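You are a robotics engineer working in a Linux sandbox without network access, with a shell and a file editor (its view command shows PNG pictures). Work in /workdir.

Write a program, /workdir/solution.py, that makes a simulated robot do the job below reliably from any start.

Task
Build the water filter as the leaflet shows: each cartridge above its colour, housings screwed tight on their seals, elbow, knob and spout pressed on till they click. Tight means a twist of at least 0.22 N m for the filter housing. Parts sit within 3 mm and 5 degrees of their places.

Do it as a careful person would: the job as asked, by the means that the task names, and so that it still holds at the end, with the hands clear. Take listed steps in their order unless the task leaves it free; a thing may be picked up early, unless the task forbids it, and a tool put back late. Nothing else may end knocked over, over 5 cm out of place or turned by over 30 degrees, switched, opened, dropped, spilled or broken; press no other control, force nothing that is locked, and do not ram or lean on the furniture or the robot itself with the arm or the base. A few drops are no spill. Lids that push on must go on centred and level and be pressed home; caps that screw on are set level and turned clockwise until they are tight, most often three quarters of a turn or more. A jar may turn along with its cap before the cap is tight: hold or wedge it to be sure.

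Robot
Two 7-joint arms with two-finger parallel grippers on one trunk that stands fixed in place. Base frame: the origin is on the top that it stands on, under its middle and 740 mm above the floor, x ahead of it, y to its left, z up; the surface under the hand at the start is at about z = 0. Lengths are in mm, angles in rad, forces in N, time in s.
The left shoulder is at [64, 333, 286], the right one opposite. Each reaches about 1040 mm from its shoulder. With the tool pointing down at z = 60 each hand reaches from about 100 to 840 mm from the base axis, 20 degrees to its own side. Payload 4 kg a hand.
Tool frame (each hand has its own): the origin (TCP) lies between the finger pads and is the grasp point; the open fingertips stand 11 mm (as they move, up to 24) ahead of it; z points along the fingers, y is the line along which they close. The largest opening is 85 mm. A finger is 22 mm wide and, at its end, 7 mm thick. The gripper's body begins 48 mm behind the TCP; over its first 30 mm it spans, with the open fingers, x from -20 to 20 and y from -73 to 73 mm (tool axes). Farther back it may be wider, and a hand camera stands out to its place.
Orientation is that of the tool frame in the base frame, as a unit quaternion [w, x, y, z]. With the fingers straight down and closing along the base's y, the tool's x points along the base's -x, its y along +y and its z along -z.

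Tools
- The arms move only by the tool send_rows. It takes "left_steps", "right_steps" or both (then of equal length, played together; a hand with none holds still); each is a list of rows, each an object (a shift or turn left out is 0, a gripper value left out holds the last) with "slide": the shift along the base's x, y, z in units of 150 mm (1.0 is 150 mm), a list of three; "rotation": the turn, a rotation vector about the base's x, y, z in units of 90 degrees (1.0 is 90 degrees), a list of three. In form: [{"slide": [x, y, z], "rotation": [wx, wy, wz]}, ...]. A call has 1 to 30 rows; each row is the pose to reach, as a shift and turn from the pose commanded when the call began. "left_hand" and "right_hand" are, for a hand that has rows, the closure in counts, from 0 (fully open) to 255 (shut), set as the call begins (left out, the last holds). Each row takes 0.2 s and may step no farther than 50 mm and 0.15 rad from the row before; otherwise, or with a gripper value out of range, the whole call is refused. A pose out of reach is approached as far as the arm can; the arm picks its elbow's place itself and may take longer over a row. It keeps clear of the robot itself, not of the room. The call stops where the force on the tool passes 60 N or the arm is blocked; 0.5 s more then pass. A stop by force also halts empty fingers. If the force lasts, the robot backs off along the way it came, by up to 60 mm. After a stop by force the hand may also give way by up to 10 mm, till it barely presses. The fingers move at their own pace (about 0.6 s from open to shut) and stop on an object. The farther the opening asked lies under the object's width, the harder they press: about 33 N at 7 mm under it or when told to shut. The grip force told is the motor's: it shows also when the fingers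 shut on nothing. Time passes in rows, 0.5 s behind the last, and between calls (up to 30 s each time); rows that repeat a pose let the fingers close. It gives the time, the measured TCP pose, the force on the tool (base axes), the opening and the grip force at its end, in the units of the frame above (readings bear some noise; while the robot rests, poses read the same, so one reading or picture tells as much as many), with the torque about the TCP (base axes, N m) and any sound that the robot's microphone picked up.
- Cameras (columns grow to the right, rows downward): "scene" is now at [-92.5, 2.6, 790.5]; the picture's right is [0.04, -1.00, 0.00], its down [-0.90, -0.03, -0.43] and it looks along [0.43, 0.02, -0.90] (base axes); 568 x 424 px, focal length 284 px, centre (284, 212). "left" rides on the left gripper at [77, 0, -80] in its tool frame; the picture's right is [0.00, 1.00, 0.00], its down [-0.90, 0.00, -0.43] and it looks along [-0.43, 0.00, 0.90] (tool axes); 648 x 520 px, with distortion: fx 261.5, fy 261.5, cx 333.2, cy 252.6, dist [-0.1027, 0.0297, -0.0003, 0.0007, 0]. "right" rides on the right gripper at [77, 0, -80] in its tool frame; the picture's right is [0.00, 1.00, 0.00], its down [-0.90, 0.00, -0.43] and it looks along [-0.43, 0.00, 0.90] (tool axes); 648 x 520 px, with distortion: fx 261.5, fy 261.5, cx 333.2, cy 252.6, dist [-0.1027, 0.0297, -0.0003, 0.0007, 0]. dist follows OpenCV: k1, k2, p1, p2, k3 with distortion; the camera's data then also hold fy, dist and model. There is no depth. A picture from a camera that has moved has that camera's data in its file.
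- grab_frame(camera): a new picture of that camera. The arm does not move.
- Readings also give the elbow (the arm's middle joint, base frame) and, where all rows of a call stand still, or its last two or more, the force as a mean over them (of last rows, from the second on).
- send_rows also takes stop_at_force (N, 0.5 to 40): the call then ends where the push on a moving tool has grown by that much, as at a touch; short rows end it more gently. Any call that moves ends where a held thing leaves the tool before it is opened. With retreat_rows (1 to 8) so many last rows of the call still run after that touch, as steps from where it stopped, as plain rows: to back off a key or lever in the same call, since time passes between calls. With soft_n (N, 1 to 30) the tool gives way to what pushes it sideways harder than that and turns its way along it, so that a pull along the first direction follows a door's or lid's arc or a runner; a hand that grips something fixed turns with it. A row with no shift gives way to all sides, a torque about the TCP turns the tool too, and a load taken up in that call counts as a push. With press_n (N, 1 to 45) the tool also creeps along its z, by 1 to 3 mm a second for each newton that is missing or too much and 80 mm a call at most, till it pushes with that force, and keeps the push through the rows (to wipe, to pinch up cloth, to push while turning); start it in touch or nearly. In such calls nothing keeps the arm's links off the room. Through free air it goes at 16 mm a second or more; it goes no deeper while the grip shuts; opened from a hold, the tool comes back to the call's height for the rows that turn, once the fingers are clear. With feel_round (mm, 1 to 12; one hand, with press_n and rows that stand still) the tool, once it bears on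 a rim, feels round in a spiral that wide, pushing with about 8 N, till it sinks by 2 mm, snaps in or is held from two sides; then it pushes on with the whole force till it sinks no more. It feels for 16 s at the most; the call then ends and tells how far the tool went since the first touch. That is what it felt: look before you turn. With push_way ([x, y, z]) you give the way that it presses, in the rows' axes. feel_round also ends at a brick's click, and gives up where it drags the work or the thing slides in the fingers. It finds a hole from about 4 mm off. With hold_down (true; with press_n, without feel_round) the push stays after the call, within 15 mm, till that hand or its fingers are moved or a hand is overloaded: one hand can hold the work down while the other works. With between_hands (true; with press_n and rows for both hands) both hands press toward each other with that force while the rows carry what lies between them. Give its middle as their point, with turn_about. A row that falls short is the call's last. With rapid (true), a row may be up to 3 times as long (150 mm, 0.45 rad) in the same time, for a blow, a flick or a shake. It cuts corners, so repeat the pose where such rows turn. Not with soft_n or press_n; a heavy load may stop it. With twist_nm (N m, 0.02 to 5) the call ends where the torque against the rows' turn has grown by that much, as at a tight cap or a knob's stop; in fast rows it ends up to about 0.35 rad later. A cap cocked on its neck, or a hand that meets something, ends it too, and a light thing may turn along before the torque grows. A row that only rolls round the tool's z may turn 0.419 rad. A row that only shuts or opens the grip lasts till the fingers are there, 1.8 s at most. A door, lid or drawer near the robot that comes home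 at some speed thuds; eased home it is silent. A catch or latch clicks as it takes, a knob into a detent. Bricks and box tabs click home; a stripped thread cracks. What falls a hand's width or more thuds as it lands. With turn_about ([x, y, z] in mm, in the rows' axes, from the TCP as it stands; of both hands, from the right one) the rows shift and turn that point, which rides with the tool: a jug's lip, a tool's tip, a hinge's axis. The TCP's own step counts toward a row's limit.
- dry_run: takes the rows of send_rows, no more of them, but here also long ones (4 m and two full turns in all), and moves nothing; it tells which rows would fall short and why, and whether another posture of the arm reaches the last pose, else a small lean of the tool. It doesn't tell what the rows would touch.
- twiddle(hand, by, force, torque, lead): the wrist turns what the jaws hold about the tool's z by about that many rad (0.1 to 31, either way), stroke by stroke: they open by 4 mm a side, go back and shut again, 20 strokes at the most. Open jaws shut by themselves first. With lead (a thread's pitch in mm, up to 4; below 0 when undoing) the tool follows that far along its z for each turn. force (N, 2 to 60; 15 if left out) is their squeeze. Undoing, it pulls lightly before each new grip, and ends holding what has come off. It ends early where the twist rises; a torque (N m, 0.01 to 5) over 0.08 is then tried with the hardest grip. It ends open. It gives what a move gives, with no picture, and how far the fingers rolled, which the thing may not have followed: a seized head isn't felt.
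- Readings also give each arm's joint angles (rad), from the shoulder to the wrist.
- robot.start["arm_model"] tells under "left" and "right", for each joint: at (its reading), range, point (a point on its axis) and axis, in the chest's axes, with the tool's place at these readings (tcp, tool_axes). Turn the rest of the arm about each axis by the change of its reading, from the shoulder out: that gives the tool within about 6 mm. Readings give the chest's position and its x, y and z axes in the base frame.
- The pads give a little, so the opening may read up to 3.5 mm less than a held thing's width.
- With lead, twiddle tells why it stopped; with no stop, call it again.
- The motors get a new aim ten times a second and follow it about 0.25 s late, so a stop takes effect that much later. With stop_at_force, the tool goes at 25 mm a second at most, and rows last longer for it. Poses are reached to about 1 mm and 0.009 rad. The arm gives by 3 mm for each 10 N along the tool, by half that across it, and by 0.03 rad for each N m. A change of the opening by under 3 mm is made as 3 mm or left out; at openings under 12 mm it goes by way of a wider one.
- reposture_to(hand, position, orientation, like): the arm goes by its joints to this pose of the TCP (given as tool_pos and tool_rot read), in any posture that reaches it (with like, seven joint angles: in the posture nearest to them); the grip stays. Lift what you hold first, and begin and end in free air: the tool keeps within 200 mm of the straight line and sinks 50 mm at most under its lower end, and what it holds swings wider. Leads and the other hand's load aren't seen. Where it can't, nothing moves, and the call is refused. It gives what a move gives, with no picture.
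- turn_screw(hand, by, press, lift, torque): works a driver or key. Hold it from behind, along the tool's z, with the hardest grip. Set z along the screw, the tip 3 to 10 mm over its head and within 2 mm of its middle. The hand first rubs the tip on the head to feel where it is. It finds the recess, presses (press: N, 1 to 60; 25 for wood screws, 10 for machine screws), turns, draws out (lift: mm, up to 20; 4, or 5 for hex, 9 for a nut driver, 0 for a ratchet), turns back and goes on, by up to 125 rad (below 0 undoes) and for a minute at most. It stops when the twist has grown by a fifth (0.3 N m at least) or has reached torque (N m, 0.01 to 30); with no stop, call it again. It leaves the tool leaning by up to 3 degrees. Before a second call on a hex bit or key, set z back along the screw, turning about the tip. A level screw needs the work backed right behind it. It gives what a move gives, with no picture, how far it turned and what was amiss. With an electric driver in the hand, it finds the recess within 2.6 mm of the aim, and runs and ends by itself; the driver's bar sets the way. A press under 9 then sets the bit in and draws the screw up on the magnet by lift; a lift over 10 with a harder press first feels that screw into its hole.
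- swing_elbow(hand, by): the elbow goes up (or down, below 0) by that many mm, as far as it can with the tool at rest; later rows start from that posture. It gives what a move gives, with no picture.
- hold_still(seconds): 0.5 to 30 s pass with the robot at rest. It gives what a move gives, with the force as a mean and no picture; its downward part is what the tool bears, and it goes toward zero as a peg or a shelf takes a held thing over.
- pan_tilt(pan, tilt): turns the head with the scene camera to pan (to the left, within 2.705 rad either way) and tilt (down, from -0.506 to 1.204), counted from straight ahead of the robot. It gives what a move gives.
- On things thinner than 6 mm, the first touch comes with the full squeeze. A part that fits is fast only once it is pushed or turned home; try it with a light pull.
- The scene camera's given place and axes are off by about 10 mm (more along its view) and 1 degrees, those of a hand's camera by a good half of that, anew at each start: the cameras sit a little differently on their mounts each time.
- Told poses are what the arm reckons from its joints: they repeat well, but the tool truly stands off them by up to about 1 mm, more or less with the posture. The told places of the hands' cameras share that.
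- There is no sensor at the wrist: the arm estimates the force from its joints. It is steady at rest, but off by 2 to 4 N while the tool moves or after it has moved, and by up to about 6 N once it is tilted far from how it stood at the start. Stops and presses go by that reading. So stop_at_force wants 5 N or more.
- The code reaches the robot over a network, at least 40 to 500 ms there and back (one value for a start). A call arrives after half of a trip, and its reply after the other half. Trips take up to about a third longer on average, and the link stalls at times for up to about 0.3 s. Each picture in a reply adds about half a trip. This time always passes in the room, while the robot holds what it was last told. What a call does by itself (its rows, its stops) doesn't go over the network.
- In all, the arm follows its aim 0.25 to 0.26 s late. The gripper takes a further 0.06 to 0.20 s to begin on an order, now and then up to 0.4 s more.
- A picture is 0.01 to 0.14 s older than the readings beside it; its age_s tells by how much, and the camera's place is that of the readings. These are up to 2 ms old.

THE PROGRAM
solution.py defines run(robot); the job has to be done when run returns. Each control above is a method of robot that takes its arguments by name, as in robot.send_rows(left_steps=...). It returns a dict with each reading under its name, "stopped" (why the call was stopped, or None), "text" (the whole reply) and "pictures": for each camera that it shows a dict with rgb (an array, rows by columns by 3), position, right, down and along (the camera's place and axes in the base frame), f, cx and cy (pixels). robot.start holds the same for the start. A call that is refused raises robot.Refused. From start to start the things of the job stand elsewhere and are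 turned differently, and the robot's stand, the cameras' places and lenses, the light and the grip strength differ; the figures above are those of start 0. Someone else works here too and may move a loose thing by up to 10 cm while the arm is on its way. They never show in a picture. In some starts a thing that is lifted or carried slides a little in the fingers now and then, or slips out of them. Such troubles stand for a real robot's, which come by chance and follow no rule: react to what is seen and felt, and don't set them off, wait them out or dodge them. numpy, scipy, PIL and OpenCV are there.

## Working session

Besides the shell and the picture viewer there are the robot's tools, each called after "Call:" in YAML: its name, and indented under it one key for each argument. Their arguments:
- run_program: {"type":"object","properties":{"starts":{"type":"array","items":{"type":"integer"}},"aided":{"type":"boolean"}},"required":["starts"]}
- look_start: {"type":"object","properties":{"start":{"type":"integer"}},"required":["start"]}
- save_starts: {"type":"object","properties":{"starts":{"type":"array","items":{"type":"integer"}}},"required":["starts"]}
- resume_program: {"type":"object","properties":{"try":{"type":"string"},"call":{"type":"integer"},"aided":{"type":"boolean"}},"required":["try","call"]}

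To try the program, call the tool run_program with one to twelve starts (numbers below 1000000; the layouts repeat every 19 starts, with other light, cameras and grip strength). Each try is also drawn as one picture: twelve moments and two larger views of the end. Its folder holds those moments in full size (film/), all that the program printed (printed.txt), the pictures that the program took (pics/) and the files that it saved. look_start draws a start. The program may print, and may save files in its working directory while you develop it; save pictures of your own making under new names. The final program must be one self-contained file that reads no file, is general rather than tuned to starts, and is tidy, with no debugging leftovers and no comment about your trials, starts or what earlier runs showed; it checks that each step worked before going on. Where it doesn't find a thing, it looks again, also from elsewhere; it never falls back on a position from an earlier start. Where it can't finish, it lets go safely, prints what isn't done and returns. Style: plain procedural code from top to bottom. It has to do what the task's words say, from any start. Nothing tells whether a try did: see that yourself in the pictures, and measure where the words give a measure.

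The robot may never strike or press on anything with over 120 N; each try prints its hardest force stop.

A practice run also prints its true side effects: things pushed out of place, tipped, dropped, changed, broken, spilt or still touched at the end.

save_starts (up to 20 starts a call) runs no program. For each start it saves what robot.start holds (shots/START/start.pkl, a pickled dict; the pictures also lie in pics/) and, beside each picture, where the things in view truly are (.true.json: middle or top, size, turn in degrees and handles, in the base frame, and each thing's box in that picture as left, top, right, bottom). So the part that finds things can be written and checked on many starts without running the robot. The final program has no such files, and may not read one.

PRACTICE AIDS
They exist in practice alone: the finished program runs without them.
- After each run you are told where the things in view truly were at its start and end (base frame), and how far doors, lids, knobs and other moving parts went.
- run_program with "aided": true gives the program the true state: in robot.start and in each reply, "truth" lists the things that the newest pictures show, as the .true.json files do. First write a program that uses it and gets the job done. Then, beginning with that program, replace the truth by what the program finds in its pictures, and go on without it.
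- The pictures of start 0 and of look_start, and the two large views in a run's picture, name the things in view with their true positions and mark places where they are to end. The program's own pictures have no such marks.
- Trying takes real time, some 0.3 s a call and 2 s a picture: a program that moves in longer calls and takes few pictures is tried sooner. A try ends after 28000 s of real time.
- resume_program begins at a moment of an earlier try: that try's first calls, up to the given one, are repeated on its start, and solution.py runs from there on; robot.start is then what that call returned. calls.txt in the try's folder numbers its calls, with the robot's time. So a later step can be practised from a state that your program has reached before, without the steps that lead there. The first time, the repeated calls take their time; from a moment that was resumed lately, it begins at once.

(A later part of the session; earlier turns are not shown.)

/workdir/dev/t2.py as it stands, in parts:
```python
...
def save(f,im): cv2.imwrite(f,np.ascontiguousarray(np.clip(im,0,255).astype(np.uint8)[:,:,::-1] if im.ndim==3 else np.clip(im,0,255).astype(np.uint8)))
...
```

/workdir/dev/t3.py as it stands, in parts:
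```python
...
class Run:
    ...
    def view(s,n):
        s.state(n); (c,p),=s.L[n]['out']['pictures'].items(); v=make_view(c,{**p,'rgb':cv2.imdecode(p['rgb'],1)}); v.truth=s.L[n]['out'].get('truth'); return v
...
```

```bash
cd /workdir/dev; cat src/40_plan.py; cat t3.py
```

```text
# ---------------------------------------------------------------- choosing grips

RISE = {"seal": 35, "cartridge": 40, "housing": 105, "knob": 35, "elbow": 35, "spout": 35}  # start of the way down
STEEPEST = {"seal": 0, "cartridge": 55, "housing": 0, "knob": 45, "elbow": 45, "spout": 75}  # tilt of the last grip
STROKE = 90  # degrees by which a housing is screwed on at a time
# Ways to take a part: the frame of the pinch, the width there, how far the pinch lies behind the fingertips, how far
# a slanting hand is set aside, the fingers' tilts from the frame's z, the hand's turns round that axis, and a cost.
ALL_ROUND, FINELY, ACROSS, ASKEW = range(0, 360, 30), range(0, 360, 15), (90, 270), (75, 90, 105, 255, 270, 285)
TAKES = {
    "seal": [(shift(0, 22.5, 2.5) @ turn("x", -lean), 5, bite, 0, (0,), ALL_ROUND, cost)
             for lean, bite, cost in ((0, 2.2, 0), (20, 3, 0), (30, 3.2, 1.5))],
    "cartridge": [(shift(z=68), 33, 14, 0, (0, 20), ALL_ROUND, 0),
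                  (shift(z=60), 33, 12, 0, (40, 55, 70, 90), FINELY, 0),
                  (shift(z=40), 33, 12, 0, (90, 110, 130), FINELY, 1)],
    "housing": [(shift(z=76), 49, 13, 0, (0,), ALL_ROUND, 0), (shift(z=62), 49, 13, 0, (35, 45, 60, 75), FINELY, 0),
                (shift(z=48), 49, 13, 0, (90, 105, 120, 135), FINELY, 0)],
    "knob": [(shift(z=14), 26, 8, 0, (0, 20), ALL_ROUND, 0), (shift(z=14), 26, 6, 0, (32, 45, 60), ALL_ROUND, 0.5),
             (shift(z=12), 26, 8, 0, (90,), ALL_ROUND, 1), (shift(z=9), 26, 6, 0, (120, 135, 160), ALL_ROUND, 1)],
    "elbow": [(shift(8.75, 0, 32.5), 34.5, 12, 0, (0, 15), ACROSS, 0), (shift(z=30), 17, 10, 0, (0,), (0, 180), 0.5),
              (shift(8.75, 0, 32.5), 34.5, 8, 8.5, (30, 45, 65, 90, 115, 135), ACROSS, 0.3),
              (shift(z=20.6) @ turn("y", 90), 41.3, 8, 6, (50, 70, 90, 110, 130), ACROSS, 1.5)],
    "spout": [(shift(z=28), 23, 9, 5.5, (45, 60, 75, 90, 105, 120, 135), ASKEW, 0),
              (shift(z=30), 23, 8, 0, (50, 70), (0, 30, 60, 120, 150, 210, 240, 300, 330), 1),
              *[(shift(x, 0, z), 9, 7, 4, (70, 90, 110), ASKEW, 8 + x / 20) for x, z in ((0, 59), (0, 85), (52, 95))]],
}


def back(tools, distance):
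    """Tool poses drawn back along the fingers."""
    return tools @ shift(z=-distance)


def lowest(tools, balls):
    """How low these spheres, which ride on the tool, reach at each of its poses."""
    return (place(tools, balls[:, :3])[..., 2] - balls[:, 3]).min(-1)


def part_gap(kind, pose, centres, radii):
    """The least gap, for each row of spheres, to a part at this pose."""
    return np.min([(depth_field(piece, pose, centres) - radii).min(1) for piece in SHAPES[kind]], 0)


@cache
def grips_of(kind):
    """For each way to take a part, its grips. Those of one family differ only by a turn round the part's axis."""
    lists = []
    for frame, width, bite, aside, tilts, turns, cost in TAKES[kind]:
        grips, bulk = [], hand_balls(width + 9)
        bulk = bulk[bulk[:, 2] < -15]
        for tilt, flip, a in product(tilts, (0, 180), turns):
            pinch = turn("z", a) @ frame if kind in ROUND else frame @ turn("z", a)
            offset = shift(aside * np.cos(np.radians(tilt)), 0, bite - tip_reach(width))
            tool = pinch @ turn("y", 180 - tilt) @ offset @ turn("z", flip)
            centres = np.array([place(back(tool, distance), bulk[:, :3]) for distance in (0, 15, 30)])
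            if part_gap(kind, np.eye(4), centres, bulk[:, 3]).min() > 1 and (tilt or not flip or kind == "seal"):
                grips.append(SimpleNamespace(tool=tool, width=width, bite=bite, tilt=tilt, cost=cost + tilt / 45,
                                             family=(len(lists), tilt, flip, a * (kind not in ROUND))))
        lists.append(grips)
    return lists


def odd_grips(kind, pose):
    """Like grips_of, for a part that is hemmed in at this pose: pinches of any piece of it, at any slant."""
    pinches = [(frame_along(place(pose @ piece.pose, z * UP[None])[0], (pose @ piece.pose)[:3, 2]), 2 * piece.half[0])
               for piece in SHAPES[kind] if piece.half[1] > 3.5
               for z in np.arange(-(piece.half[1] // 9), piece.half[1] // 9 + 1) * 7]
    angles = np.array(list(product(FINELY, range(0, 181, 15), (0, 180))))
    turns = np.tile(np.eye(4), (len(angles), 1, 1))
    turns[:, :3, :3] = Rotation.from_euler("ZYZ", angles, degrees=True).as_matrix()
    ways = [(frame @ turns, width) for frame, width in pinches]
    if kind == "cartridge":  # end to end
        ways.append((pose @ shift(z=40) @ turn("x", 90) @ np.array([turn("y", a) for a in FINELY]), 80))
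    lists = []
    for frames, width in ways:
        frames, balls = frames[(frames[:, 2, 2] < -0.2) & (np.abs(frames[:, 2, 1]) < 0.55)], hand_balls(width + 3)
        tools = np.vstack([inverse(pose) @ frames @ shift(aside, 0, 7 - tip_reach(width)) for aside in (0, -7, 7)])
        centres = np.hstack([place(back(tools, distance), balls[:, :3]) for distance in (0, 15)])
        gaps = part_gap(kind, np.eye(4), centres, np.tile(balls[:, 3], 2))
        lists.append([SimpleNamespace(tool=tools[k], width=width, bite=7, tilt=180, family=(len(lists), k % 3),
                                      cost=2 * (k >= len(frames)) + 20 / width + 2 * (pose[2] @ tools[k, :, 2]) + 2)
                      for k in np.flatnonzero(gaps > 0)])
    return lists


def grip_gap(hand, thing, tools, width, opening, floor=1):
    """The least gap round the hand as it comes to these poses, or leaves them, with that opening."""
    if thing.kind == "seal":  # the fingertips may touch what it lies on
        tools = shift(z=3) @ tools
    wide = hand_balls(min(opening, OPEN))
    gap = np.where((lowest(tools, np.vstack([wide, finger_balls(width)])) > floor) & (tools[:, 2, 2] < 0.1), FAR, -1.0)
    for distance in (0, 20, 45):
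        alive = np.flatnonzero(gap > 0)
        if len(alive):
            centres = place(back(tools[alive], distance), wide[:, :3])
            gap[alive] = np.minimum.reduce([gap[alive], room_gap(centres, wide[:, 3], thing, table=False),
                                            trunk_gap(centres, wide[:, 3], BESIDE[hand])])
    return gap


def picks_of(thing, pose, steepest=180, lean=0.55, odd=False):
    """The ways, cheapest first, in which a hand can take a part that rests at this pose."""
    picks, lean = {}, lean if abs(pose[2, 2]) < 0.995 or thing.kind == "seal" else 0.2
    for grips, hand in product(odd_grips(thing.kind, pose) if odd else grips_of(thing.kind), HANDS):
        grips = [grip for grip in grips
                 if grip.tilt <= steepest and pose[2] @ grip.tool[:, 2] < 0.1 and abs(pose[2] @ grip.tool[:, 1]) < lean]
        if not grips:
            continue
        tools, width = pose @ np.array([grip.tool for grip in grips]), grips[0].width
        floor = lowest(tools, np.vstack([finger_balls(min(width + 15, OPEN)), finger_balls(width)]))
        shy = np.clip((1.3 - floor) / np.maximum(-tools[:, 2, 2], 0.1), 0, max(grips[0].bite - 4, 0))  # of the table
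        tools[:, :3, 3] -= shy[:, None] * tools[:, :3, 2]
        costs, openings = np.full(len(grips), np.inf), np.zeros(len(grips))
        for spare, extra in ((13, 0),) if thing.kind == "seal" else ((24, 0), (15, 0.5), (9, 1.5), (6, 4))[odd:3 + odd]:
            gap = grip_gap(hand, thing, tools, width, width + spare)
            cost = np.where(gap > 1.5, extra + 0.3 * np.maximum(10 - gap, 0), np.inf)
            openings[cost < costs] = width + spare
            costs = np.minimum(costs, cost)
        costs += [grip.cost for grip in grips] + 4 * np.abs(tools[:, 2, 1]) + 0.1 * shy
        clear = np.argsort(costs)[:min(np.isfinite(costs).sum(), 30 if odd else len(costs))]
        ways = [[back(tool, 50), tool, shift(z=50) @ tool] for tool in tools[clear]]
        for cost, index, joints in rank_ways(hand, ways, costs[clear]):
            k = clear[index]
            pick = SimpleNamespace(hand=hand, grip=grips[k], hold=back(grips[k].tool, shy[k]), opening=openings[k],
                                   joints=joints, cost=cost)
            picks.setdefault((hand, grips[k].family), pick)
    return sorted(picks.values(), key=lambda pick: pick.cost)


def hooked(target, in_hand, tilt, beyond):
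    """The tool's pose that holds a seal over a neck with its far side tilted down and set out beyond the neck,
    and with the inner fingertip just above the rim."""
    hold = inverse(in_hand)
    pinch = turn("z", heading(hold[:3, 3])) @ shift(24)
    tool = target @ pinch @ shift(-beyond) @ turn("y", -tilt) @ inverse(pinch) @ hold
    tip = np.array([(x, y * np.sign(in_hand[1, 3]), tip_reach(7)) for x in (-11, 11) for y in (3.6, 10.6)])
    return shift(z=target[2, 3] - place(tool, tip)[:, 2].min()) @ tool


def choose_put(hand, thing, in_hand, width, targets, costs):
    """The best of these target poses for a part that the hand holds in this way."""
    if not targets:
        return None
    tools = np.array(targets) @ inverse(in_hand)
    ends = np.array([hooked(target, in_hand, 7, 0) for target in targets]) if thing.kind == "seal" else tools
    gap = grip_gap(hand, thing, ends, width, width + 9, -1)
    clear = np.flatnonzero(gap > 1.5)
    rolls = (0, -STROKE / 2, -STROKE, -STROKE / 2) if thing.kind == "housing" and targets[0][2, 3] > DECK else (0,)
    ways = [[shift(z=RISE[thing.kind]) @ t, *[end @ turn("z", angle) for angle in rolls], back(end, 50)]
            for t, end in zip(tools[clear], ends[clear])]
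    for cost, index, joints in rank_ways(hand, ways, (costs + 0.3 * np.maximum(10 - gap, 0))[clear]):
        return SimpleNamespace(target=targets[clear[index]], joints=joints, cost=cost)
    return None


def choose_move(thing, picks, targets, costs):
    """The cheapest way for one hand to take a part with one of these picks to one of the targets."""
    best = None
    for pick in picks:
        if best and pick.cost + min(costs) + 1 > best.cost:
            break
        put = choose_put(pick.hand, thing, inverse(pick.hold), pick.grip.width, targets, costs)
        if put and (not best or pick.cost + put.cost < best.cost):
            best = SimpleNamespace(pick=pick, targets=targets, costs=costs, cost=pick.cost + put.cost, last=False)
    return best


def turned_round(pose, step=30):
    return [pose @ turn("z", a) for a in range(0, 360, step)]


def free_spots(thing, count=3):
    """Places on the table, apart from each other, with room all round and in easy reach."""
    x, y = (v.ravel() for v in np.meshgrid(np.arange(130, 520, 15.0), S.base.pose[1, 3] + np.arange(-400, 360, 15.0)))
    room = np.full(len(x), np.inf)
    for z in (5, 40, 110):
        centres = np.c_[x, y, np.full(len(x), z)][:, None]
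        gaps = [np.minimum(room_gap(centres, r, thing, table=False), trunk_gap(centres, r + 40)) for r in (0, FAR)]
        room = np.minimum(room, np.where(gaps[0] < FAR, gaps[0], FAR + gaps[1]))
    reach = np.array([np.hypot(x - 60, y - side) for side in (330, -330)])
    score = (room - 0.15 * np.maximum(reach - 620, 0).sum(0) - 0.2 * np.maximum(330 - reach, 0).sum(0)
             - 0.02 * np.linalg.norm(np.c_[x, y] - S.base.pose[:2, 3], axis=1))
    score[room < 45] = -np.inf
    spots = []
    while len(spots) < count and np.isfinite(score.max()):
        best = np.argmax(score)
        spots.append(shift(x[best], y[best]))
        score[np.hypot(x - x[best], y - y[best]) < 110] = -np.inf
    return spots


def rests(thing, pose):
    """Where a part can be left between two grips: upright places, then ones where it lies on the same side as at
    this pose. Each is a list of like poses."""
    spots = free_spots(thing)
    if thing.kind == "seal":
        return [turned_round(shift(z=7) @ spot) for spot in spots], []
    if thing.kind in ROUND:
        upright = [turned_round(spot) for spot in spots]
    else:
        taken = [other.pose[:3, 3] for other in S.things if other.pose is not None and other is not thing]
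        stands = [S.board.pose @ shift(0, y, STAND_TOP - STEM_LENGTH) for y in STANDS]
        upright = [[turned] for stand in stands for turned in turned_round(stand, 45)
                   if all(np.linalg.norm(stand[:3, 3] - point) > 15 for point in taken)]
    flat = [turned @ lying(thing.kind, 1 if pose[2, 1] * lying(thing.kind)[2, 1] > -0.5 else -1)
            for spot in spots for turned in turned_round(spot, 45)]
    step = 360 if thing.kind not in ROUND else 30 if pose[2, 2] < -0.9 else 180
    return upright, [turned_round(rest, step) for rest in flat]


def resting_places(thing, pose):
    """All poses at which a part may be left for a while, and their costs. As a last resort it is let down
    turned as it is at this pose, to settle as it will."""
    upright, flat = rests(thing, pose)
    as_it_is = shift(*-middle_of(thing.kind, pose)[:2], -place(pose, points_of(thing.kind))[:, 2].min()) @ pose
    spares = [[turned @ as_it_is for turned in turned_round(spot, 45)] for spot in free_spots(thing)]
    raised = [[shift(z=9) @ spare for spare in poses] for poses in spares]
    groups = (upright, 0 if thing.kind in ROUND else 8), (flat, 4), (spares, 20), (raised, 26)
    places = [(rest, cost) for group, cost in groups for poses in group for rest in poses]
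    return [rest for rest, _ in places], np.array([cost for _, cost in places], float)


def plan_clearing(thing):
    """A move that takes a part from where it is to a free place, or None."""
    targets, costs = resting_places(thing, thing.pose)
    for odd in (False, True) if targets else ():
        move = choose_move(thing, picks_of(thing, thing.pose, odd=odd)[:12], targets, costs)
        if move:
            return move
    return None


def shove_starts(thing, frame, opening):
    """Tool poses with the fingertips just behind a part, to shove it along the frame's x, and their costs."""
    leans, tilts, asides = (0, -10, 10, -17, 17, -25, 25), (0, -15, 15, -30, 30), (0, -4, 4, -8, 8)
    ways = np.array(list(product(leans, tilts, range(0, 360, 90), asides)))
    tools, fingers = np.tile(np.eye(4), (len(ways), 1, 1)), finger_balls(opening)
    tools[:, :3, :3] = Rotation.from_euler("XYZ", ways[:, :3] + (0, 180, 0), degrees=True).as_matrix()
    tools[:, 1, 3] = ways[:, 3]
    tools = back(frame @ tools, tip_reach(opening))
    tools[:, 2, 3] += max(place(thing.pose, points_of(thing.kind))[:, 2].min(), 0) + 2.5 - lowest(tools, fingers)
    for _ in range(45):
        gaps = part_gap(thing.kind, thing.pose, place(tools, fingers[:, :3]), fingers[:, 3])
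        tools[gaps < 4, :3, 3] -= 2 * frame[:3, 0]
    return tools, np.abs(ways) @ (0.03, 0.03, 0, 0.15) + ways[:, 2] % 180 / 45 + 2 * (opening == 0)


def plan_shove(thing):
    """For a part that no grip fits: a shove over the table to where it has more room, or None."""
    points, balls, lengths = place(thing.pose, points_of(thing.kind)), balls_of(thing.kind), np.arange(15, 181, 15.0)
    middle = np.average(place(thing.pose, balls[:, :3]), 0, balls[:, 3] ** 2)
    snug, shoves = min(room_gap(points[None], 0, thing, table=False)[0], 0) - 1, []
    for angle, opening in product(heading(S.base.pose[:3, 0]) + np.arange(0, 360, 15), (14, 0)):
        frame = shift(*middle) @ turn("z", angle)
        slides = lengths[:, None, None] * frame[:3, 0]
        free = np.cumprod(room_gap(points + slides, 0, thing, table=False) > snug).sum()
        if free < 2:
            continue
        (tools, costs), column = shove_starts(thing, frame, opening), middle + np.outer((20, 60, 110), UP)
        for slide in np.vstack([np.zeros(3), slides[:free, 0]]):
            gap = grip_gap("left" if middle[1] > 0 else "right", thing, shift(*slide) @ tools, opening, opening)
            tools, costs = tools[gap > 1.5], np.maximum(costs, costs - 0.3 * (gap - 6))[gap > 1.5]
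            if not len(tools):
                break
            room = room_gap((column + slide)[:, None], 30, thing, table=False).mean()
            if np.linalg.norm(slide) > 20:
                shoves.append((costs.min() + 0.03 * np.linalg.norm(slide) - 0.3 * room, slide, opening, tools, costs))
    fallback = None
    for _, slide, opening, tools, costs in sorted(shoves, key=lambda shove: shove[0])[:25]:
        order = np.argsort(costs)[:20]
        ways = [[back(tool, 50), tool, shift(*slide) @ tool, back(shift(*slide) @ tool, 50)] for tool in tools[order]]
        options = [(cost, hand, tools[order[index]], joints) for hand in HANDS
                   for cost, index, joints in rank_ways(hand, ways, costs[order])[:1]]
        if options:
            _, hand, tool, joints = min(options, key=lambda option: option[0])
            shove = SimpleNamespace(hand=hand, tool=tool, joints=joints, opening=opening, slide=slide)
            if len(picks_of(thing, shift(*slide) @ thing.pose)) > 1:
                return shove
            fallback = fallback or shove
    return fallback


def gets_walled_in(thing):
    """Whether a part lies so near the base that it could not be gripped once the housings stand."""
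    if (np.abs(place(inverse(S.base.pose), middle_of(thing.kind, thing.pose)[None])[0, :2]) > (160, 210)).any():
        return False
    furniture = S.furniture
    S.furniture = furniture + [turned([(27.2, DECK), (27.2, 131)], S.base.pose @ shift(y=y)) for y in NECKS]
    picks, S.furniture = picks_of(thing, thing.pose), furniture
    return len(picks) < 2


def plan_next_move(thing, goals):
    """The first move on the cheapest way to one of the goals, by way of up to three resting places; or None."""
    picks = picks_of(thing, thing.pose)
    targets, costs, steepest = goals, np.zeros(len(goals)), STEEPEST[thing.kind]
    best = choose_move(thing, [pick for pick in picks if pick.grip.tilt <= steepest], targets, costs)
    if best:
        best.last = True
    upright, flat = rests(thing, thing.pose)
    for level, places in enumerate((upright + flat * (thing.kind == "spout"), flat, upright + flat), 1):
        if not picks or best and best.cost < picks[0].cost + 8 * level:
            break
        onward = []
        for poses in sorted(places, key=lambda poses: S.dice.random())[:24]:
            move = len(onward) < 6 and choose_move(thing, picks_of(thing, poses[0], steepest, 0.2)[:8], targets, costs)
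            if move:
                onward.append((poses, move.cost + 5))
        if onward:
            targets = [pose for poses, _ in onward for pose in poses]
            costs, steepest = np.array([cost for poses, cost in onward for _ in poses]), 90
            move = choose_move(thing, picks, targets, costs)
            best = move if move and (not best or move.cost < best.cost) else best
    return best


# viewer for runs made with dev/dbg.py
exec(open('/workdir/dev/t2.py').read())
import re,os
def note(*a): pass
def note_call(*a): pass
class Run:
    def __init__(s,name):
        s.dir=glob.glob(f'/workdir/runs/{name}')[0]; s.L=pickle.load(open(s.dir+'/log.pkl','rb')); r=R(); r.start=s.L[0]['out']
        if 'arm_model' not in r.start: r.start['arm_model']=pickle.load(open('/workdir/shots/0/start.pkl','rb'))['arm_model']
        begin(r); S.wall=500; S.furniture=[]
        if os.path.exists(s.dir+'/notes.pkl'):
            d=pickle.load(open(s.dir+'/notes.pkl','rb')); s.notes=d['notes']; S.mounts=d['mounts']; S.wall=d['wall']; S.base_place=d['base_place']; s.heights=d['heights']
        else:
            l=[l for l in open(s.dir+'/dbg.txt') if ' mounts ' in l][0]; S.mounts=eval(l[l.index('{'):l.index('}')+1],{'array':np.array})
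        s.pics=[i for i,l in enumerate(s.L) if l['name']=='grab_frame']
        for i in s.pics[:16]: s.view(i)
    def state(s,n):
        for l in s.L[:n+1]:
            if l['out']: S.read.update({k:v for k,v in l['out'].items() if k!='pictures'})
    def view(s,n):
        s.state(n); (c,p),=s.L[n]['out']['pictures'].items(); v=make_view(c,{**p,'rgb':cv2.imdecode(p['rgb'],1)}); v.truth=s.L[n]['out'].get('truth'); return v
    def world(s,nt):
        S.things=[Thing(kind=k,name=n,pose=p,paints=THINGS[i][2]) for i,(k,n,p) in enumerate(nt['world'])]; S.base,S.board=S.things[:2]; S.held=dict.fromkeys(HANDS)
        for h,(k,n,ih,w) in nt['held'].items():
            t=[t for t in S.things if t.name==n and t.pose is None][0]; t.in_hand=ih; t.width=w; S.held[h]=t
    def clutter(s):
        cell=6.; field=ndimage.distance_transform_edt((np.arange(75)+.5)*cell>s.heights[...,None],cell)-cell/2
        S.clutter=SimpleNamespace(origin=np.r_[EVERYWHERE[0],cell/2],cell=cell,field=field.astype(np.float32))
    def show(s,pic,pat='',scale=2,pad=30,crop=True):
        nts=[nt for nt in s.notes if nt['pic']==pic and re.search(pat,nt['text']+' '+nt['name']) and nt['pose'] is not None]
        if nts: s.world(nts[-1])
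        v=s.view(pic); T=[]
        for nt in nts:
            c=[t for t in S.things if t.name==nt['name']]; t=min(c,key=lambda t:-1 if t.pose is None else np.linalg.norm(t.pose[:3,3]-nt['pose'][:3,3])); T.append((t,nt['pose']))
        im=cv2.resize(v.rgb,None,fx=scale,fy=scale,interpolation=cv2.INTER_CUBIC); al=[]
        for t,p in T:
            e=edges_of(v,t,p,2)
            if e:
                al.append(e.spots)
                for u,o,w in zip(e.spots,e.offsets,e.weights): cv2.circle(im,tuple(int(round(x)) for x in (u+.5)*scale-.5),1,(255,0,0) if w>.5 and abs(o)<1.2 else (255,255,0),-1)
        if crop and al:
            al=np.vstack(al); a=np.maximum((al.min(0)-pad)*scale,0).astype(int); b=((al.max(0)+pad)*scale).astype(int); im=im[a[1]:b[1],a[0]:b[0]]
        return im
```

```bash
cd /workdir/dev; cat dbg.py; cat resume.py; cat x8.py; grep -n "" /workdir/runs/065_start134/dbg.txt | awk -F: '$1>0' | tail -n +1 | grep -v "reposture_to\|send_rows\|grab_frame" | tail -90 | cut -c1-200
```

```text
# ---- dev instrumentation (never in the final build)
import pickle, time
np.set_printoptions(precision=2,suppress=True,linewidth=200)
DBG=SimpleNamespace(f=None,truth={},log=[],t0=time.time(),n=0,pic=0,notes=[])
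TRUE_NAME={'housing':'filter housing','seal':'housing seal','white cartridge':'sediment cartridge','black cartridge':'carbon cartridge','orange cartridge':'mineral cartridge','knob':'valve knob','elbow':'inlet elbow','spout':'swivel spout'}
def note(text,thing=None,pose=None,share=0):
    if DBG.f is None: DBG.f=open('dbg.txt','w')
    s=f"{DBG.n:4d} p{DBG.pic:03d} {S.read.get('clock',0):6.1f} {text}"
    if thing is not None:
        DBG.notes.append(dict(n=DBG.n,pic=DBG.pic,text=text,name=thing.name,kind=thing.kind,pose=pose,share=share,world=[(t.kind,t.name,t.pose) for t in S.things],held={h:(t.kind,t.name,t.in_hand,t.width) for h,t in S.held.items() if t}))
        s+=f' {thing.name}'
        if pose is not None:
            m=(pose@shift(*{'elbow':(8.75,0,21),'spout':(22.5,0,65),'base':(0,0,25),'board':(0,0,12),'housing':(0,0,46),'cartridge':(0,0,40),'knob':(0,0,11.5),'seal':(0,0,2.5)}[thing.kind]))[:3,3]
            s+=f" {share:.2f} at {m[0]:.1f},{m[1]:.1f},{m[2]:.1f} tilt {angle_between(pose[:3,2],UP):.1f} yaw {heading(pose[:3,0]):.1f}"
            c=DBG.truth.get(TRUE_NAME.get(thing.name,thing.name))
            if c:
                t=min(c,key=lambda t:np.linalg.norm(m-t['centre'])); d=m-t['centre']
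                s+=f" | err {d[0]:.1f},{d[1]:.1f},{d[2]:.1f} true tilt {t['tilt']} yaw {t['yaw']}"
    DBG.f.write(s+'\n'); DBG.f.flush()
def note_call(name,a,r):
    h=a.get('hand') or ('left' if 'left_steps' in a else 'right')
    opts={k:v for k,v in a.items() if k in('press_n','feel_round','stop_at_force','by','left_hand','right_hand')}
    if r.get('stopped') or r.get('heard') or 'press_n' in a or name=='twiddle' or a.get(h+'_hand')==255:
        note(f"  {name} {h} {opts} p {r[h+'_tool_pos']} F {r[h+'_contact_force']} w {r[h+'_grip_width']} {r.get('heard') or ''} {str(r.get('stopped') or '')[:110]} {r.get('fingers rolled','')}")
class Rec:
    def __init__(s,robot):
        s._r=robot; s.start=robot.start; s.Refused=robot.Refused; DBG.log.append(dict(name='start',args={},out=robot.start)); s.see(robot.start,True)
    def see(s,r,keep):
        new={}
        for t in r.get('truth') or []: new.setdefault(t['name'],[]).append(t)
        for k,v in new.items(): DBG.truth[k]=v+[u for u in DBG.truth.get(k,[]) if len(v)<3 and k in('filter housing','housing seal') and all(np.linalg.norm(np.subtract(u['centre'],w['centre']))>5 for w in v)][:3-len(v)]
    def __getattr__(s,n):
        f=getattr(s._r,n)
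        def g(**k):
            DBG.n+=1
            try: r=f(**k)
            except s.Refused as e:
                DBG.log.append(dict(name=n,args=k,out=None,err=str(e))); note('  REFUSED '+str(e)[:150]); raise
            if n=='grab_frame': DBG.pic=DBG.n; s.see(r,False)
            o=dict(r)
            if o.get('pictures'): o['pictures']={c:{**p,'rgb':cv2.imencode('.png',p['rgb'])[1]} for c,p in o['pictures'].items()}
            DBG.log.append(dict(name=n,args=k,out=o)); return r
        return g
_run=run
def run(robot):
    try: _run(Rec(robot))
    finally:
        pickle.dump(DBG.log,open('log.pkl','wb')); pickle.dump(dict(notes=DBG.notes,mounts=S.mounts,wall=getattr(S,'wall',0),heights=getattr(S,'dev_heights',None),base_place=getattr(S,'base_place',None)),open('notes.pkl','wb')); print('real',round(time.time()-DBG.t0),'cpu',round(time.process_time()))
# ---- dev: restore the knowledge of an earlier try
def restore(robot,name,n):
    d='/workdir/runs/'+name; N=pickle.load(open(d+'/notes.pkl','rb')); old=pickle.load(open('/workdir/shots/0/start.pkl','rb'))
    L=pickle.load(open(d+'/log.pkl','rb')); st={}
    for l in L[:n+1]:
        if l['out']: st.update({k:v for k,v in l['out'].items() if k!='pictures'})
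    robot.start={**st,**robot.start}; rec=Rec(robot); begin(rec); S.mounts=N['mounts']; S.base_place=N['base_place']; fence_in(N['wall'],S.base_place[0]); S.furniture=S.furniture[:1]
    for l in [l for l in L if l['name']=='grab_frame'][:16]:
        (c,p),=l['out']['pictures'].items(); make_view(c,{**p,'rgb':cv2.imdecode(p['rgb'],1)})
    S.dev_heights=N['heights']; cell=6.; field=ndimage.distance_transform_edt((np.arange(75)+.5)*cell>N['heights'][...,None],cell)-cell/2
    S.clutter=SimpleNamespace(origin=np.r_[EVERYWHERE[0],cell/2],cell=cell,field=field.astype(np.float32))
    nt=[t for t in N['notes'] if t['n']<=n][-1]
    for t,(k,_,p) in zip(S.things,nt['world']):
        t.pose=p
    for t in S.things[2:]:
        if t.pose is not None:
            s=inverse(S.base.pose)@t.pose
            if abs(s[0,3])<30 and abs(s[1,3])<150 and s[2,3]>30 and s[2,2]>.99: t.seat=s
    for h,(k,nm,ih,w) in nt['held'].items():
        t=[t for t in S.things if t.name==nm and t.pose is None][0]; t.in_hand=t.looks=ih; t.width=w; S.held[h]=t; S.hand=h
def run(robot):
    try: restore(robot,*FROM); body()
    finally:
        pickle.dump(DBG.log,open('log.pkl','wb')); pickle.dump(dict(notes=DBG.notes,mounts=S.mounts,wall=getattr(S,'wall',0),heights=getattr(S,'dev_heights',None),base_place=getattr(S,'base_place',None)),open('notes.pkl','wb'))
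exec(open('/workdir/dev/resume.py').read())
FROM=('052_start10',989)
def body():
    h='left'; S.clicked=True; S.hand=h; part=S.things[-1]
    N=pickle.load(open('/workdir/runs/052_start10/notes.pkl','rb'))['notes']; L=pickle.load(open('/workdir/runs/052_start10/log.pkl','rb'))
    _,_,part.in_hand,part.width=[t for t in N if t['n']==938][-1]['held'][h]; part.looks=part.in_hand
    joints=np.array(L[943]['out']['left_joint angles'])
    turn_back(h,part,6.1,joints); a=turn_of(part); print(a)
    good=part.pose; part.pose=good@turn('z',-7); turn_back(h,part,a+7,joints); part.pose=good; a=turn_of(part); print(a)
    turn_back(h,part,a,joints); a=turn_of(part); print(a)
320: 849 p849 1621.3 held 1 prior elbow 0.89 at 421.6,323.6,43.4 tilt 90.0 yaw -44.9 | err 0.6,-1.4,0.4 true tilt 89 yaw -35.0
321: 852 p852 1624.1 held 1 prior elbow 0.81 at 421.4,323.8,16.6 tilt 90.1 yaw -45.3 | err 0.4,-1.2,1.6 true tilt 89 yaw -36.0
322: 858 p858 1630.6 confirm elbow 0.96 at 421.6,324.5,8.7 tilt 90.0 yaw -45.2 | err -0.4,-1.5,0.7 true tilt 90 yaw -45.0
323: 858 p858 1630.6 move elbow right (2, 45, 180, 270) open 49.5 last False cost 16.6
324: 869 p869 1651.8 confirm elbow 0.89 at 421.8,324.5,9.0 tilt 91.0 yaw -47.0 | err -0.2,-1.5,1.0 true tilt 90 yaw -45.0
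325: 871 p871 1654.0 confirm elbow 0.83 at 419.8,323.5,9.0 tilt 91.2 yaw -46.4 | err -2.2,-2.5,1.0 true tilt 90 yaw -45.0
327: 874 p874 1658.2 confirm elbow 0.63 at 421.1,324.6,8.8 tilt 91.1 yaw -46.5 | err -0.9,-1.4,0.8 true tilt 90 yaw -45.0
328: 874 p874 1658.2 looks elbow 0.00 at 421.0,324.5,8.8 tilt 91.1 yaw -46.5 | err -1.0,-1.5,0.8 true tilt 90 yaw -45.0
329: 876 p876 1661.1 held 1 prior elbow 0.79 at 420.6,324.8,58.9 tilt 91.1 yaw -46.5 | err -0.4,-1.2,0.9 true tilt 90 yaw -46.0
330: 893 p893 1690.0 held 1 prior elbow 0.78 at 152.2,-236.5,66.9 tilt 0.3 yaw -48.2 | err 1.2,0.5,0.9 true tilt 2 yaw 40.0
331: 893 p893 1690.0 confirm seal board 0.70 at 156.2,-79.4,12.0 tilt 0.0 yaw -3.0 | err 0.2,-0.4,-0.0 true tilt 0 yaw -93.0
332: 896 p896 1692.7 held 1 prior elbow 0.78 at 153.5,-235.6,53.3 tilt 0.2 yaw -47.8 | err 1.5,0.4,1.3 true tilt 2 yaw 40.0
333: 896 p896 1692.7 confirm seal board 0.72 at 156.8,-78.9,12.0 tilt 0.0 yaw -3.2 | err 0.8,0.1,0.0 true tilt 0 yaw -93.0
334: 902 p902 1701.7 confirm elbow 0.93 at 153.9,-235.5,32.0 tilt 0.0 yaw -50.2 | err 0.9,0.5,1.0 true tilt 0 yaw 40.0
335: 902 p902 1701.7 move elbow left (0, 0, 0, 270) open 58.5 last True cost 4.5
336: 923 p923 1734.9 confirm elbow 0.95 at 152.7,-235.4,32.0 tilt 0.0 yaw -50.1 | err -0.3,0.6,1.0 true tilt 0 yaw 40.0
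337: 925 p925 1737.2 confirm elbow 0.93 at 152.7,-235.7,32.0 tilt 0.0 yaw -50.2 | err -0.3,0.3,1.0 true tilt 0 yaw 40.0
339: 928 p928 1740.6 confirm elbow 0.87 at 152.9,-236.1,32.1 tilt 0.4 yaw -49.4 | err -0.1,-0.1,1.1 true tilt 0 yaw 40.0
340: 928 p928 1740.6 looks elbow 0.00 at 153.7,-235.4,33.5 tilt 0.4 yaw -49.4 | err 0.7,0.6,2.5 true tilt 0 yaw 40.0
341: 930 p930 1743.3 held 1 prior elbow 0.86 at 153.6,-236.0,82.4 tilt 0.4 yaw -49.4 | err -0.4,-0.0,1.4 true tilt 0 yaw 40.0
342: 947 p947 1768.5 held 1 prior elbow 0.87 at 254.0,153.5,92.8 tilt 0.3 yaw -179.6 | err -1.0,0.5,0.8 true tilt 0 yaw -91.0
343: 947 p947 1768.5 confirm filter base 0.75 at 263.6,11.2,25.0 tilt 0.0 yaw 0.8 | err -0.4,1.2,0.0 true tilt 0 yaw -90.0
344: 950 p950 1771.8 held 1 prior elbow 0.87 at 253.3,154.6,80.5 tilt 0.3 yaw -179.2 | err -0.7,0.6,1.5 true tilt 0 yaw -90.0
345: 950 p950 1771.8 confirm filter base 0.78 at 263.4,10.8,25.0 tilt 0.0 yaw 0.3 | err -0.6,0.8,0.0 true tilt 0 yaw -90.0
348: 983 p983 1819.4 confirm filter base 0.81 at 263.5,10.7,25.0 tilt 0.0 yaw 0.2 | err -0.5,0.7,0.0 true tilt 0 yaw -90.0
349: 983 p983 1819.4 turn elbow 0.80 at 253.9,153.6,57.5 tilt 0.0 yaw -178.9 | err -1.1,0.6,0.5 true tilt 0 yaw -91.0
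350: 984 p984 1819.4 confirm filter base 0.79 at 263.7,10.7,25.0 tilt 0.0 yaw 0.2 | err -0.3,0.7,0.0 true tilt 0 yaw -90.0
351: 984 p984 1819.4 seated elbow 0.00 at 254.6,153.6,57.0 tilt 0.0 yaw -179.8 | err -0.4,0.6,0.0 true tilt 0 yaw -91.0
352: 984 p984 1819.4 move spout left (19, np.int64(0)) open 23.8 last False cost 10.2
353: 992 p992 1845.5 confirm spout 0.59 at 356.0,50.8,8.8 tilt 91.8 yaw -5.6 | err 3.0,0.8,-0.2 true tilt 94 yaw -89.0
354: 994 p994 1848.0 confirm spout 0.58 at 355.9,51.1,8.9 tilt 91.5 yaw -5.4 | err 2.9,1.1,-0.1 true tilt 94 yaw -89.0
356: 997 p997 1851.4 confirm spout 0.31 at 355.2,50.5,9.5 tilt 92.1 yaw -4.9 | err 2.2,5.5,0.5 true tilt 93 yaw -31.0
357: 997 p997 1851.4 looks spout 0.00 at 355.2,50.5,9.1 tilt 91.5 yaw -5.3 | err 2.2,5.5,0.1 true tilt 93 yaw -31.0
358: 999 p999 1854.6 held 105 prior spout 0.25 at 355.5,50.8,59.4 tilt 91.4 yaw -5.5 | err 2.5,5.8,4.4 true tilt 92 yaw -125.0
359: 999 p999 1854.6 SLID spout 0.40 at 353.8,44.3,60.0 tilt 91.5 yaw -5.1 | err 0.8,-0.7,5.0 true tilt 92 yaw -125.0
361:1000 p999 1876.5 SETBACK the spout slipped out of the fingers
362:1046 p1046 1944.5 confirm filter base 0.77 at 263.7,10.5,25.0 tilt 0.0 yaw 0.3 | err -0.3,0.5,0.0 true tilt 0 yaw -90.0
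363:1046 p1046 1944.5 confirm seal board 0.86 at 156.0,-79.3,12.0 tilt 0.0 yaw -3.4 | err -0.0,-0.3,-0.0 true tilt 0 yaw -93.0
364:1046 p1046 1944.5   guess 0.72 False spout 0.60 at 385.7,53.9,8.6 tilt 94.9 yaw -9.9 | err 0.7,0.9,-0.4 true tilt 95 yaw -89.0
365:1046 p1046 1944.5   guess 0.70 True spout 0.61 at 385.7,53.9,8.0 tilt 95.2 yaw -9.8 | err 0.7,0.9,-1.0 true tilt 95 yaw -89.0
366:1046 p1046 1944.5 taken 1.40 False spout 0.00 at 385.7,53.9,8.6 tilt 94.9 yaw -9.9 | err 0.7,0.9,-0.4 true tilt 95 yaw -89.0
367:1046 p1046 1944.5 refound spout 0.00 at 385.7,53.9,8.6 tilt 94.9 yaw -9.9 | err 0.7,0.9,-0.4 true tilt 95 yaw -89.0
368:1046 p1046 1944.5 move spout right (0, 60, 180, 270) open 47.0 last False cost 21.8
369:1066 p1066 2005.8 confirm spout 0.86 at 385.8,54.4,9.1 tilt 95.0 yaw -10.2 | err 0.8,1.4,0.1 true tilt 95 yaw -89.0
370:1068 p1068 2008.2 confirm spout 0.83 at 386.0,54.1,9.5 tilt 95.0 yaw -10.4 | err 1.0,1.1,0.5 true tilt 95 yaw -89.0
372:1071 p1071 2011.9 confirm spout 0.86 at 385.9,53.6,9.6 tilt 94.7 yaw -10.9 | err -0.1,0.6,0.6 true tilt 94 yaw -80.0
373:1071 p1071 2011.9 looks spout 0.00 at 385.9,53.6,9.7 tilt 94.7 yaw -10.9 | err -0.1,0.6,0.7 true tilt 94 yaw -80.0
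374:1073 p1073 2014.9 held 1 prior spout 0.63 at 385.2,53.5,59.4 tilt 94.7 yaw -10.9 | err 0.2,0.5,0.4 true tilt 94 yaw -80.0
375:1073 p1073 2014.9 SLID spout 0.83 at 385.1,53.6,59.5 tilt 94.3 yaw -10.9 | err 0.1,0.6,0.5 true tilt 94 yaw -80.0
376:1097 p1097 2064.7 held 23 prior spout 0.45 at 146.2,-251.4,110.4 tilt 0.2 yaw -93.5 | err 1.2,-0.4,-0.6 true tilt 0 yaw -5.0
377:1097 p1097 2064.7 SLID spout 0.80 at 145.4,-251.7,110.3 tilt 0.7 yaw -93.9 | err 0.4,-0.7,-0.7 true tilt 0 yaw -5.0
378:1097 p1097 2064.7 confirm seal board 0.67 at 156.8,-80.0,12.0 tilt 0.0 yaw -3.2 | err 0.8,-1.0,-0.0 true tilt 0 yaw -93.0
379:1100 p1100 2071.4 held 23 prior spout 0.77 at 146.7,-252.7,97.3 tilt 0.3 yaw -93.2 | err 0.7,-0.7,-0.7 true tilt 0 yaw -4.0
380:1100 p1100 2071.4 confirm seal board 0.74 at 156.4,-80.0,12.0 tilt 0.0 yaw -3.2 | err 0.4,-1.0,-0.0 true tilt 0 yaw -93.0
381:1106 p1106 2084.5 confirm spout 0.39 at 146.1,-253.3,76.0 tilt 0.0 yaw -98.4 | err 3.1,3.7,2.0 true tilt 5 yaw -7.0
382:1106 p1106 2084.5 SETBACK the spout is not where it was
383:1160 p1160 2170.7 confirm seal board 0.85 at 155.9,-79.8,12.0 tilt 0.0 yaw -3.4 | err -0.1,-0.8,-0.0 true tilt 0 yaw -93.0
384:1160 p1160 2170.7   guess 0.07 False spout 0.25 at 347.3,-422.2,8.9 tilt 93.9 yaw 14.3 | err 204.3,-165.2,-65.1 true tilt 5 yaw -7.0
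385:1160 p1160 2170.7   guess 0.07 False spout 0.17 at 331.1,-427.6,8.9 tilt 94.1 yaw 42.6 | err 188.1,-170.6,-65.1 true tilt 5 yaw -7.0
386:1160 p1160 2170.7   guess 0.13 False spout 0.23 at 323.2,-23.9,8.8 tilt 94.1 yaw 52.8 | err 180.2,233.1,-65.2 true tilt 5 yaw -7.0
387:1160 p1160 2170.7   guess 0.02 False spout 0.21 at 309.7,-435.8,8.9 tilt 94.1 yaw -28.2 | err 166.7,-178.8,-65.1 true tilt 5 yaw -7.0
388:1160 p1160 2170.7   guess 0.10 False spout 0.20 at 298.3,-27.1,8.8 tilt 94.3 yaw 179.6 | err 155.3,229.9,-65.2 true tilt 5 yaw -7.0
389:1160 p1160 2170.7   guess 0.06 False spout 0.17 at 302.3,-468.3,8.8 tilt 93.6 yaw -140.1 | err 159.3,-211.3,-65.2 true tilt 5 yaw -7.0
390:1160 p1160 2170.7   guess 0.50 True spout 0.66 at 369.8,-460.9,75.7 tilt 61.2 yaw -128.5 | err 226.8,-203.9,1.7 true tilt 5 yaw -7.0
391:1160 p1160 2170.7   guess 0.42 True spout 0.72 at 370.4,-462.4,79.1 tilt 66.5 yaw -133.6 | err 227.4,-205.4,5.1 true tilt 5 yaw -7.0
392:1160 p1160 2170.7   guess 0.48 True spout 0.80 at 372.2,-461.1,73.0 tilt 61.4 yaw -128.2 | err 229.2,-204.1,-1.0 true tilt 5 yaw -7.0
393:1160 p1160 2170.7   guess 0.47 True spout 0.80 at 372.6,-461.7,72.8 tilt 61.3 yaw -128.0 | err 229.6,-204.7,-1.2 true tilt 5 yaw -7.0
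394:1160 p1160 2170.7 taken 1.27 True spout 0.00 at 372.2,-461.1,73.0 tilt 61.4 yaw -128.2 | err 229.2,-204.1,-1.0 true tilt 5 yaw -7.0
395:1160 p1160 2170.7 refound spout 1.00 at 372.2,-461.1,73.0 tilt 61.4 yaw -128.2 | err 229.2,-204.1,-1.0 true tilt 5 yaw -7.0
396:1160 p1160 2170.7 move spout right (15, np.int64(0)) open 23.8 last False cost 14.3
397:1165 p1165 2205.6 confirm spout 0.10 at 371.0,-462.8,73.2 tilt 62.4 yaw -123.0 | err 228.0,-205.8,-0.8 true tilt 5 yaw -7.0
398:1165 p1165 2205.6 SETBACK the spout is not where it was
399:1198 p1198 2255.1   guess 0.15 False spout 0.26 at 325.4,-505.3,8.7 tilt 95.1 yaw 178.5 | err 182.4,-248.3,-65.3 true tilt 5 yaw -7.0
400:1198 p1198 2255.1   guess 0.14 False spout 0.25 at 370.7,-492.3,8.7 tilt 92.4 yaw 3.5 | err 227.7,-235.3,-65.3 true tilt 5 yaw -7.0
401:1198 p1198 2255.1   guess 0.14 False spout 0.25 at 370.2,-499.4,8.7 tilt 95.8 yaw -2.3 | err 227.2,-242.4,-65.3 true tilt 5 yaw -7.0
402:1198 p1198 2255.1   guess 0.12 False spout 0.22 at 325.5,-501.4,8.6 tilt 93.8 yaw -175.2 | err 182.5,-244.4,-65.4 true tilt 5 yaw -7.0
403:1198 p1198 2255.1   guess 0.14 False spout 0.20 at 326.5,-478.9,8.9 tilt 93.5 yaw -178.5 | err 183.5,-221.9,-65.1 true tilt 5 yaw -7.0
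404:1198 p1198 2255.1   guess 0.16 False spout 0.44 at 223.0,-597.0,8.8 tilt 95.2 yaw 3.6 | err 80.0,-340.0,-65.2 true tilt 5 yaw -7.0
405:1198 p1198 2255.1   guess 0.40 True spout 0.59 at 218.8,-628.5,50.7 tilt 61.1 yaw -64.3 | err 75.8,-371.5,-23.3 true tilt 5 yaw -7.0
406:1198 p1198 2255.1   guess 0.40 True spout 0.46 at 417.7,-595.0,27.7 tilt 86.2 yaw -50.2 | err 274.7,-338.0,-46.3 true tilt 5 yaw -7.0
407:1198 p1198 2255.1   guess 0.40 True spout 0.70 at 220.2,-629.0,51.2 tilt 62.2 yaw -60.3 | err 77.2,-372.0,-22.8 true tilt 5 yaw -7.0
408:1198 p1198 2255.1   guess 0.34 True spout 0.50 at 219.3,-642.7,56.4 tilt 42.8 yaw -87.9 | err 76.3,-385.7,-17.6 true tilt 5 yaw -7.0
409:1198 p1198 2255.1 taken 1.10 True spout 0.00 at 220.2,-629.0,51.2 tilt 62.2 yaw -60.3 | err 77.2,-372.0,-22.8 true tilt 5 yaw -7.0
410:1198 p1198 2255.1 refound spout 1.00 at 220.2,-629.0,51.2 tilt 62.2 yaw -60.3 | err 77.2,-372.0,-22.8 true tilt 5 yaw -7.0
411:1198 p1198 2255.1 SETBACK no grip found for the spout
412:1198 p1198 2255.1 SETBACK no grip found for the spout
413:1198 p1198 2255.1 SETBACK no grip found for the spout
414:1198 p1198 2255.1 SETBACK no grip found for the spout
415:1198 p1198 2255.1 SETBACK no grip found for the spout
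416:1198 p1198 2255.1 SETBACK no grip found for the spout
```

```bash
cd /workdir/dev; cat t2.py | head -40; cat > /tmp/v.py <<'E'
exec(open('/workdir/dev/t3.py').read())
r=Run('065_start134')
ps=[p for p in r.pics if 1100<=p<=1160]; print(ps)
ims=[r.view(p).rgb for p in ps]
ims=ims+[ims[0]*0]*(6-len(ims))
save('/tmp/a.png',np.vstack([np.hstack(ims[:3]),np.hstack(ims[3:6])]))
E
python /tmp/v.py; sed -n 1,183p src/10_shapes.py | grep -n "STAND\|spout\|elbow\|STEM" 
```

```text
exec(open('/workdir/dev/t1.py').read())
SURV=['023_start0','023_start3']+[f'024_start{s}' for s in (1,2,4,9,10,12,14,17)]
def vload(run):
    """views of a logged run; S.true = things by truth"""
    L=pickle.load(open(f'/workdir/runs/{run}/log.pkl','rb')); r=R(); r.start=L[0]['out']; boot(r)
    S.tints={c:[] for c in ('scene',*HANDS)}; S.mounts={c:np.zeros(6) for c in ('scene',*HANDS)}
    V=[]; tr={}
    for l in L:
        o=l['out']
        if not o: continue
        if l['name']!='grab_frame': S.read.update({k:v for k,v in o.items() if k!='pictures'})
        for t in o.get('truth') or []:
            if not any(u['name']==t['name'] and np.linalg.norm(np.subtract(u['centre'],t['centre']))<4 for u in tr.values()): tr[len(tr)]=t
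        for c,p in (o.get('pictures') or {}).items(): V.append(make_view(c,p)); V[-1].truth=o.get('truth')
    S.raw=list(tr.values()); S.true=truth_things(S.raw)
    return V
def save(f,im): cv2.imwrite(f,np.ascontiguousarray(np.clip(im,0,255).astype(np.uint8)[:,:,::-1] if im.ndim==3 else np.clip(im,0,255).astype(np.uint8)))
def tile(ims,c):
    h=max(i.shape[0] for i in ims); w=max(i.shape[1] for i in ims); o=np.zeros((h*((len(ims)+c-1)//c),w*c,3),np.uint8)
    for k,i in enumerate(ims): o[k//c*h:k//c*h+i.shape[0],k%c*w:k%c*w+i.shape[1]]=np.clip(i if i.ndim==3 else i[...,None],0,255)
    return o
def overlay(v,things,scale=3,reach=2,crop=True,pad=20):
    im=cv2.resize(v.rgb,None,fx=scale,fy=scale,interpolation=cv2.INTER_CUBIC); al=[]
    for t in things:
        e=edges_of(v,t,t.pose,reach)
        if e:
            al.append(e.spots)
            for u,n,o,w in zip(e.spots,e.normals,e.offsets,e.weights):
                cv2.circle(im,tuple(int(round(x)) for x in (u+.5)*scale-.5),1,(255,0,0) if w>.5 and abs(o)<1.2 else (255,255,0),-1)
    if crop and al:
        al=np.vstack(al); a=np.maximum((al.min(0)-pad)*scale,0).astype(int); b=((al.max(0)+pad)*scale).astype(int); im=im[a[1]:b[1],a[0]:b[0]]
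    return im
def tget(k): return [t for t in S.true if t.kind==k]
def cload(run):
    """views with calibrated mounts and fitted poses"""
    V=vload(run); M=pickle.load(open('/workdir/dev/sf2.pkl','rb'))[2]; P=pickle.load(open('/workdir/dev/sf3.pkl','rb'))[1][run]
    S.mounts=M[run]; S.mounts.setdefault('scene',np.zeros(6))
    for t in S.true:
        c=[p for n,p in P if n==t.name and np.linalg.norm(p[:3,3]-t.pose[:3,3])<20]
        if c: t.pose=c[0]
[1100, 1106, 1126, 1141, 1155, 1160]
1:"""Builds the water filter: seals, cartridges, housings, knob, elbow and spout, in the leaflet's order.
4:down and z up along its axis; x points along the elbow's branch and the spout's hook.
129:    "elbow": [turned([(4, 0), (4.7, 1), (4.7, 13.4)], sides=20), turned([(8.6, 13.4), (8.6, 39.5), (6.9, 41.3)]),
131:    "spout": [turned([(3.8, 0), (4.5, 1), (4.5, 14)], sides=20), turned([(11.4, 14), (11.4, 41), (5, 45)]),
138:INLET, STEM, OUTLET = (0.0, 143.0), (-24.0, -143.0), (24.0, -145.0)
142:                  rod((*STEM, 37), (*STEM, NECK_TOP), 3.4)]
145:STANDS, STAND_TOP, RAIL_TOP, STEM_LENGTH = (150.0, -150.0), 24.0, 16.0, 13.0
147:                   *[rod((0, y, 8.5), (0, y, STAND_TOP), 12.8, 40) for y in STANDS],
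153:    "board": [rim(0, y, STAND_TOP, 5.4) for y in STANDS],
```

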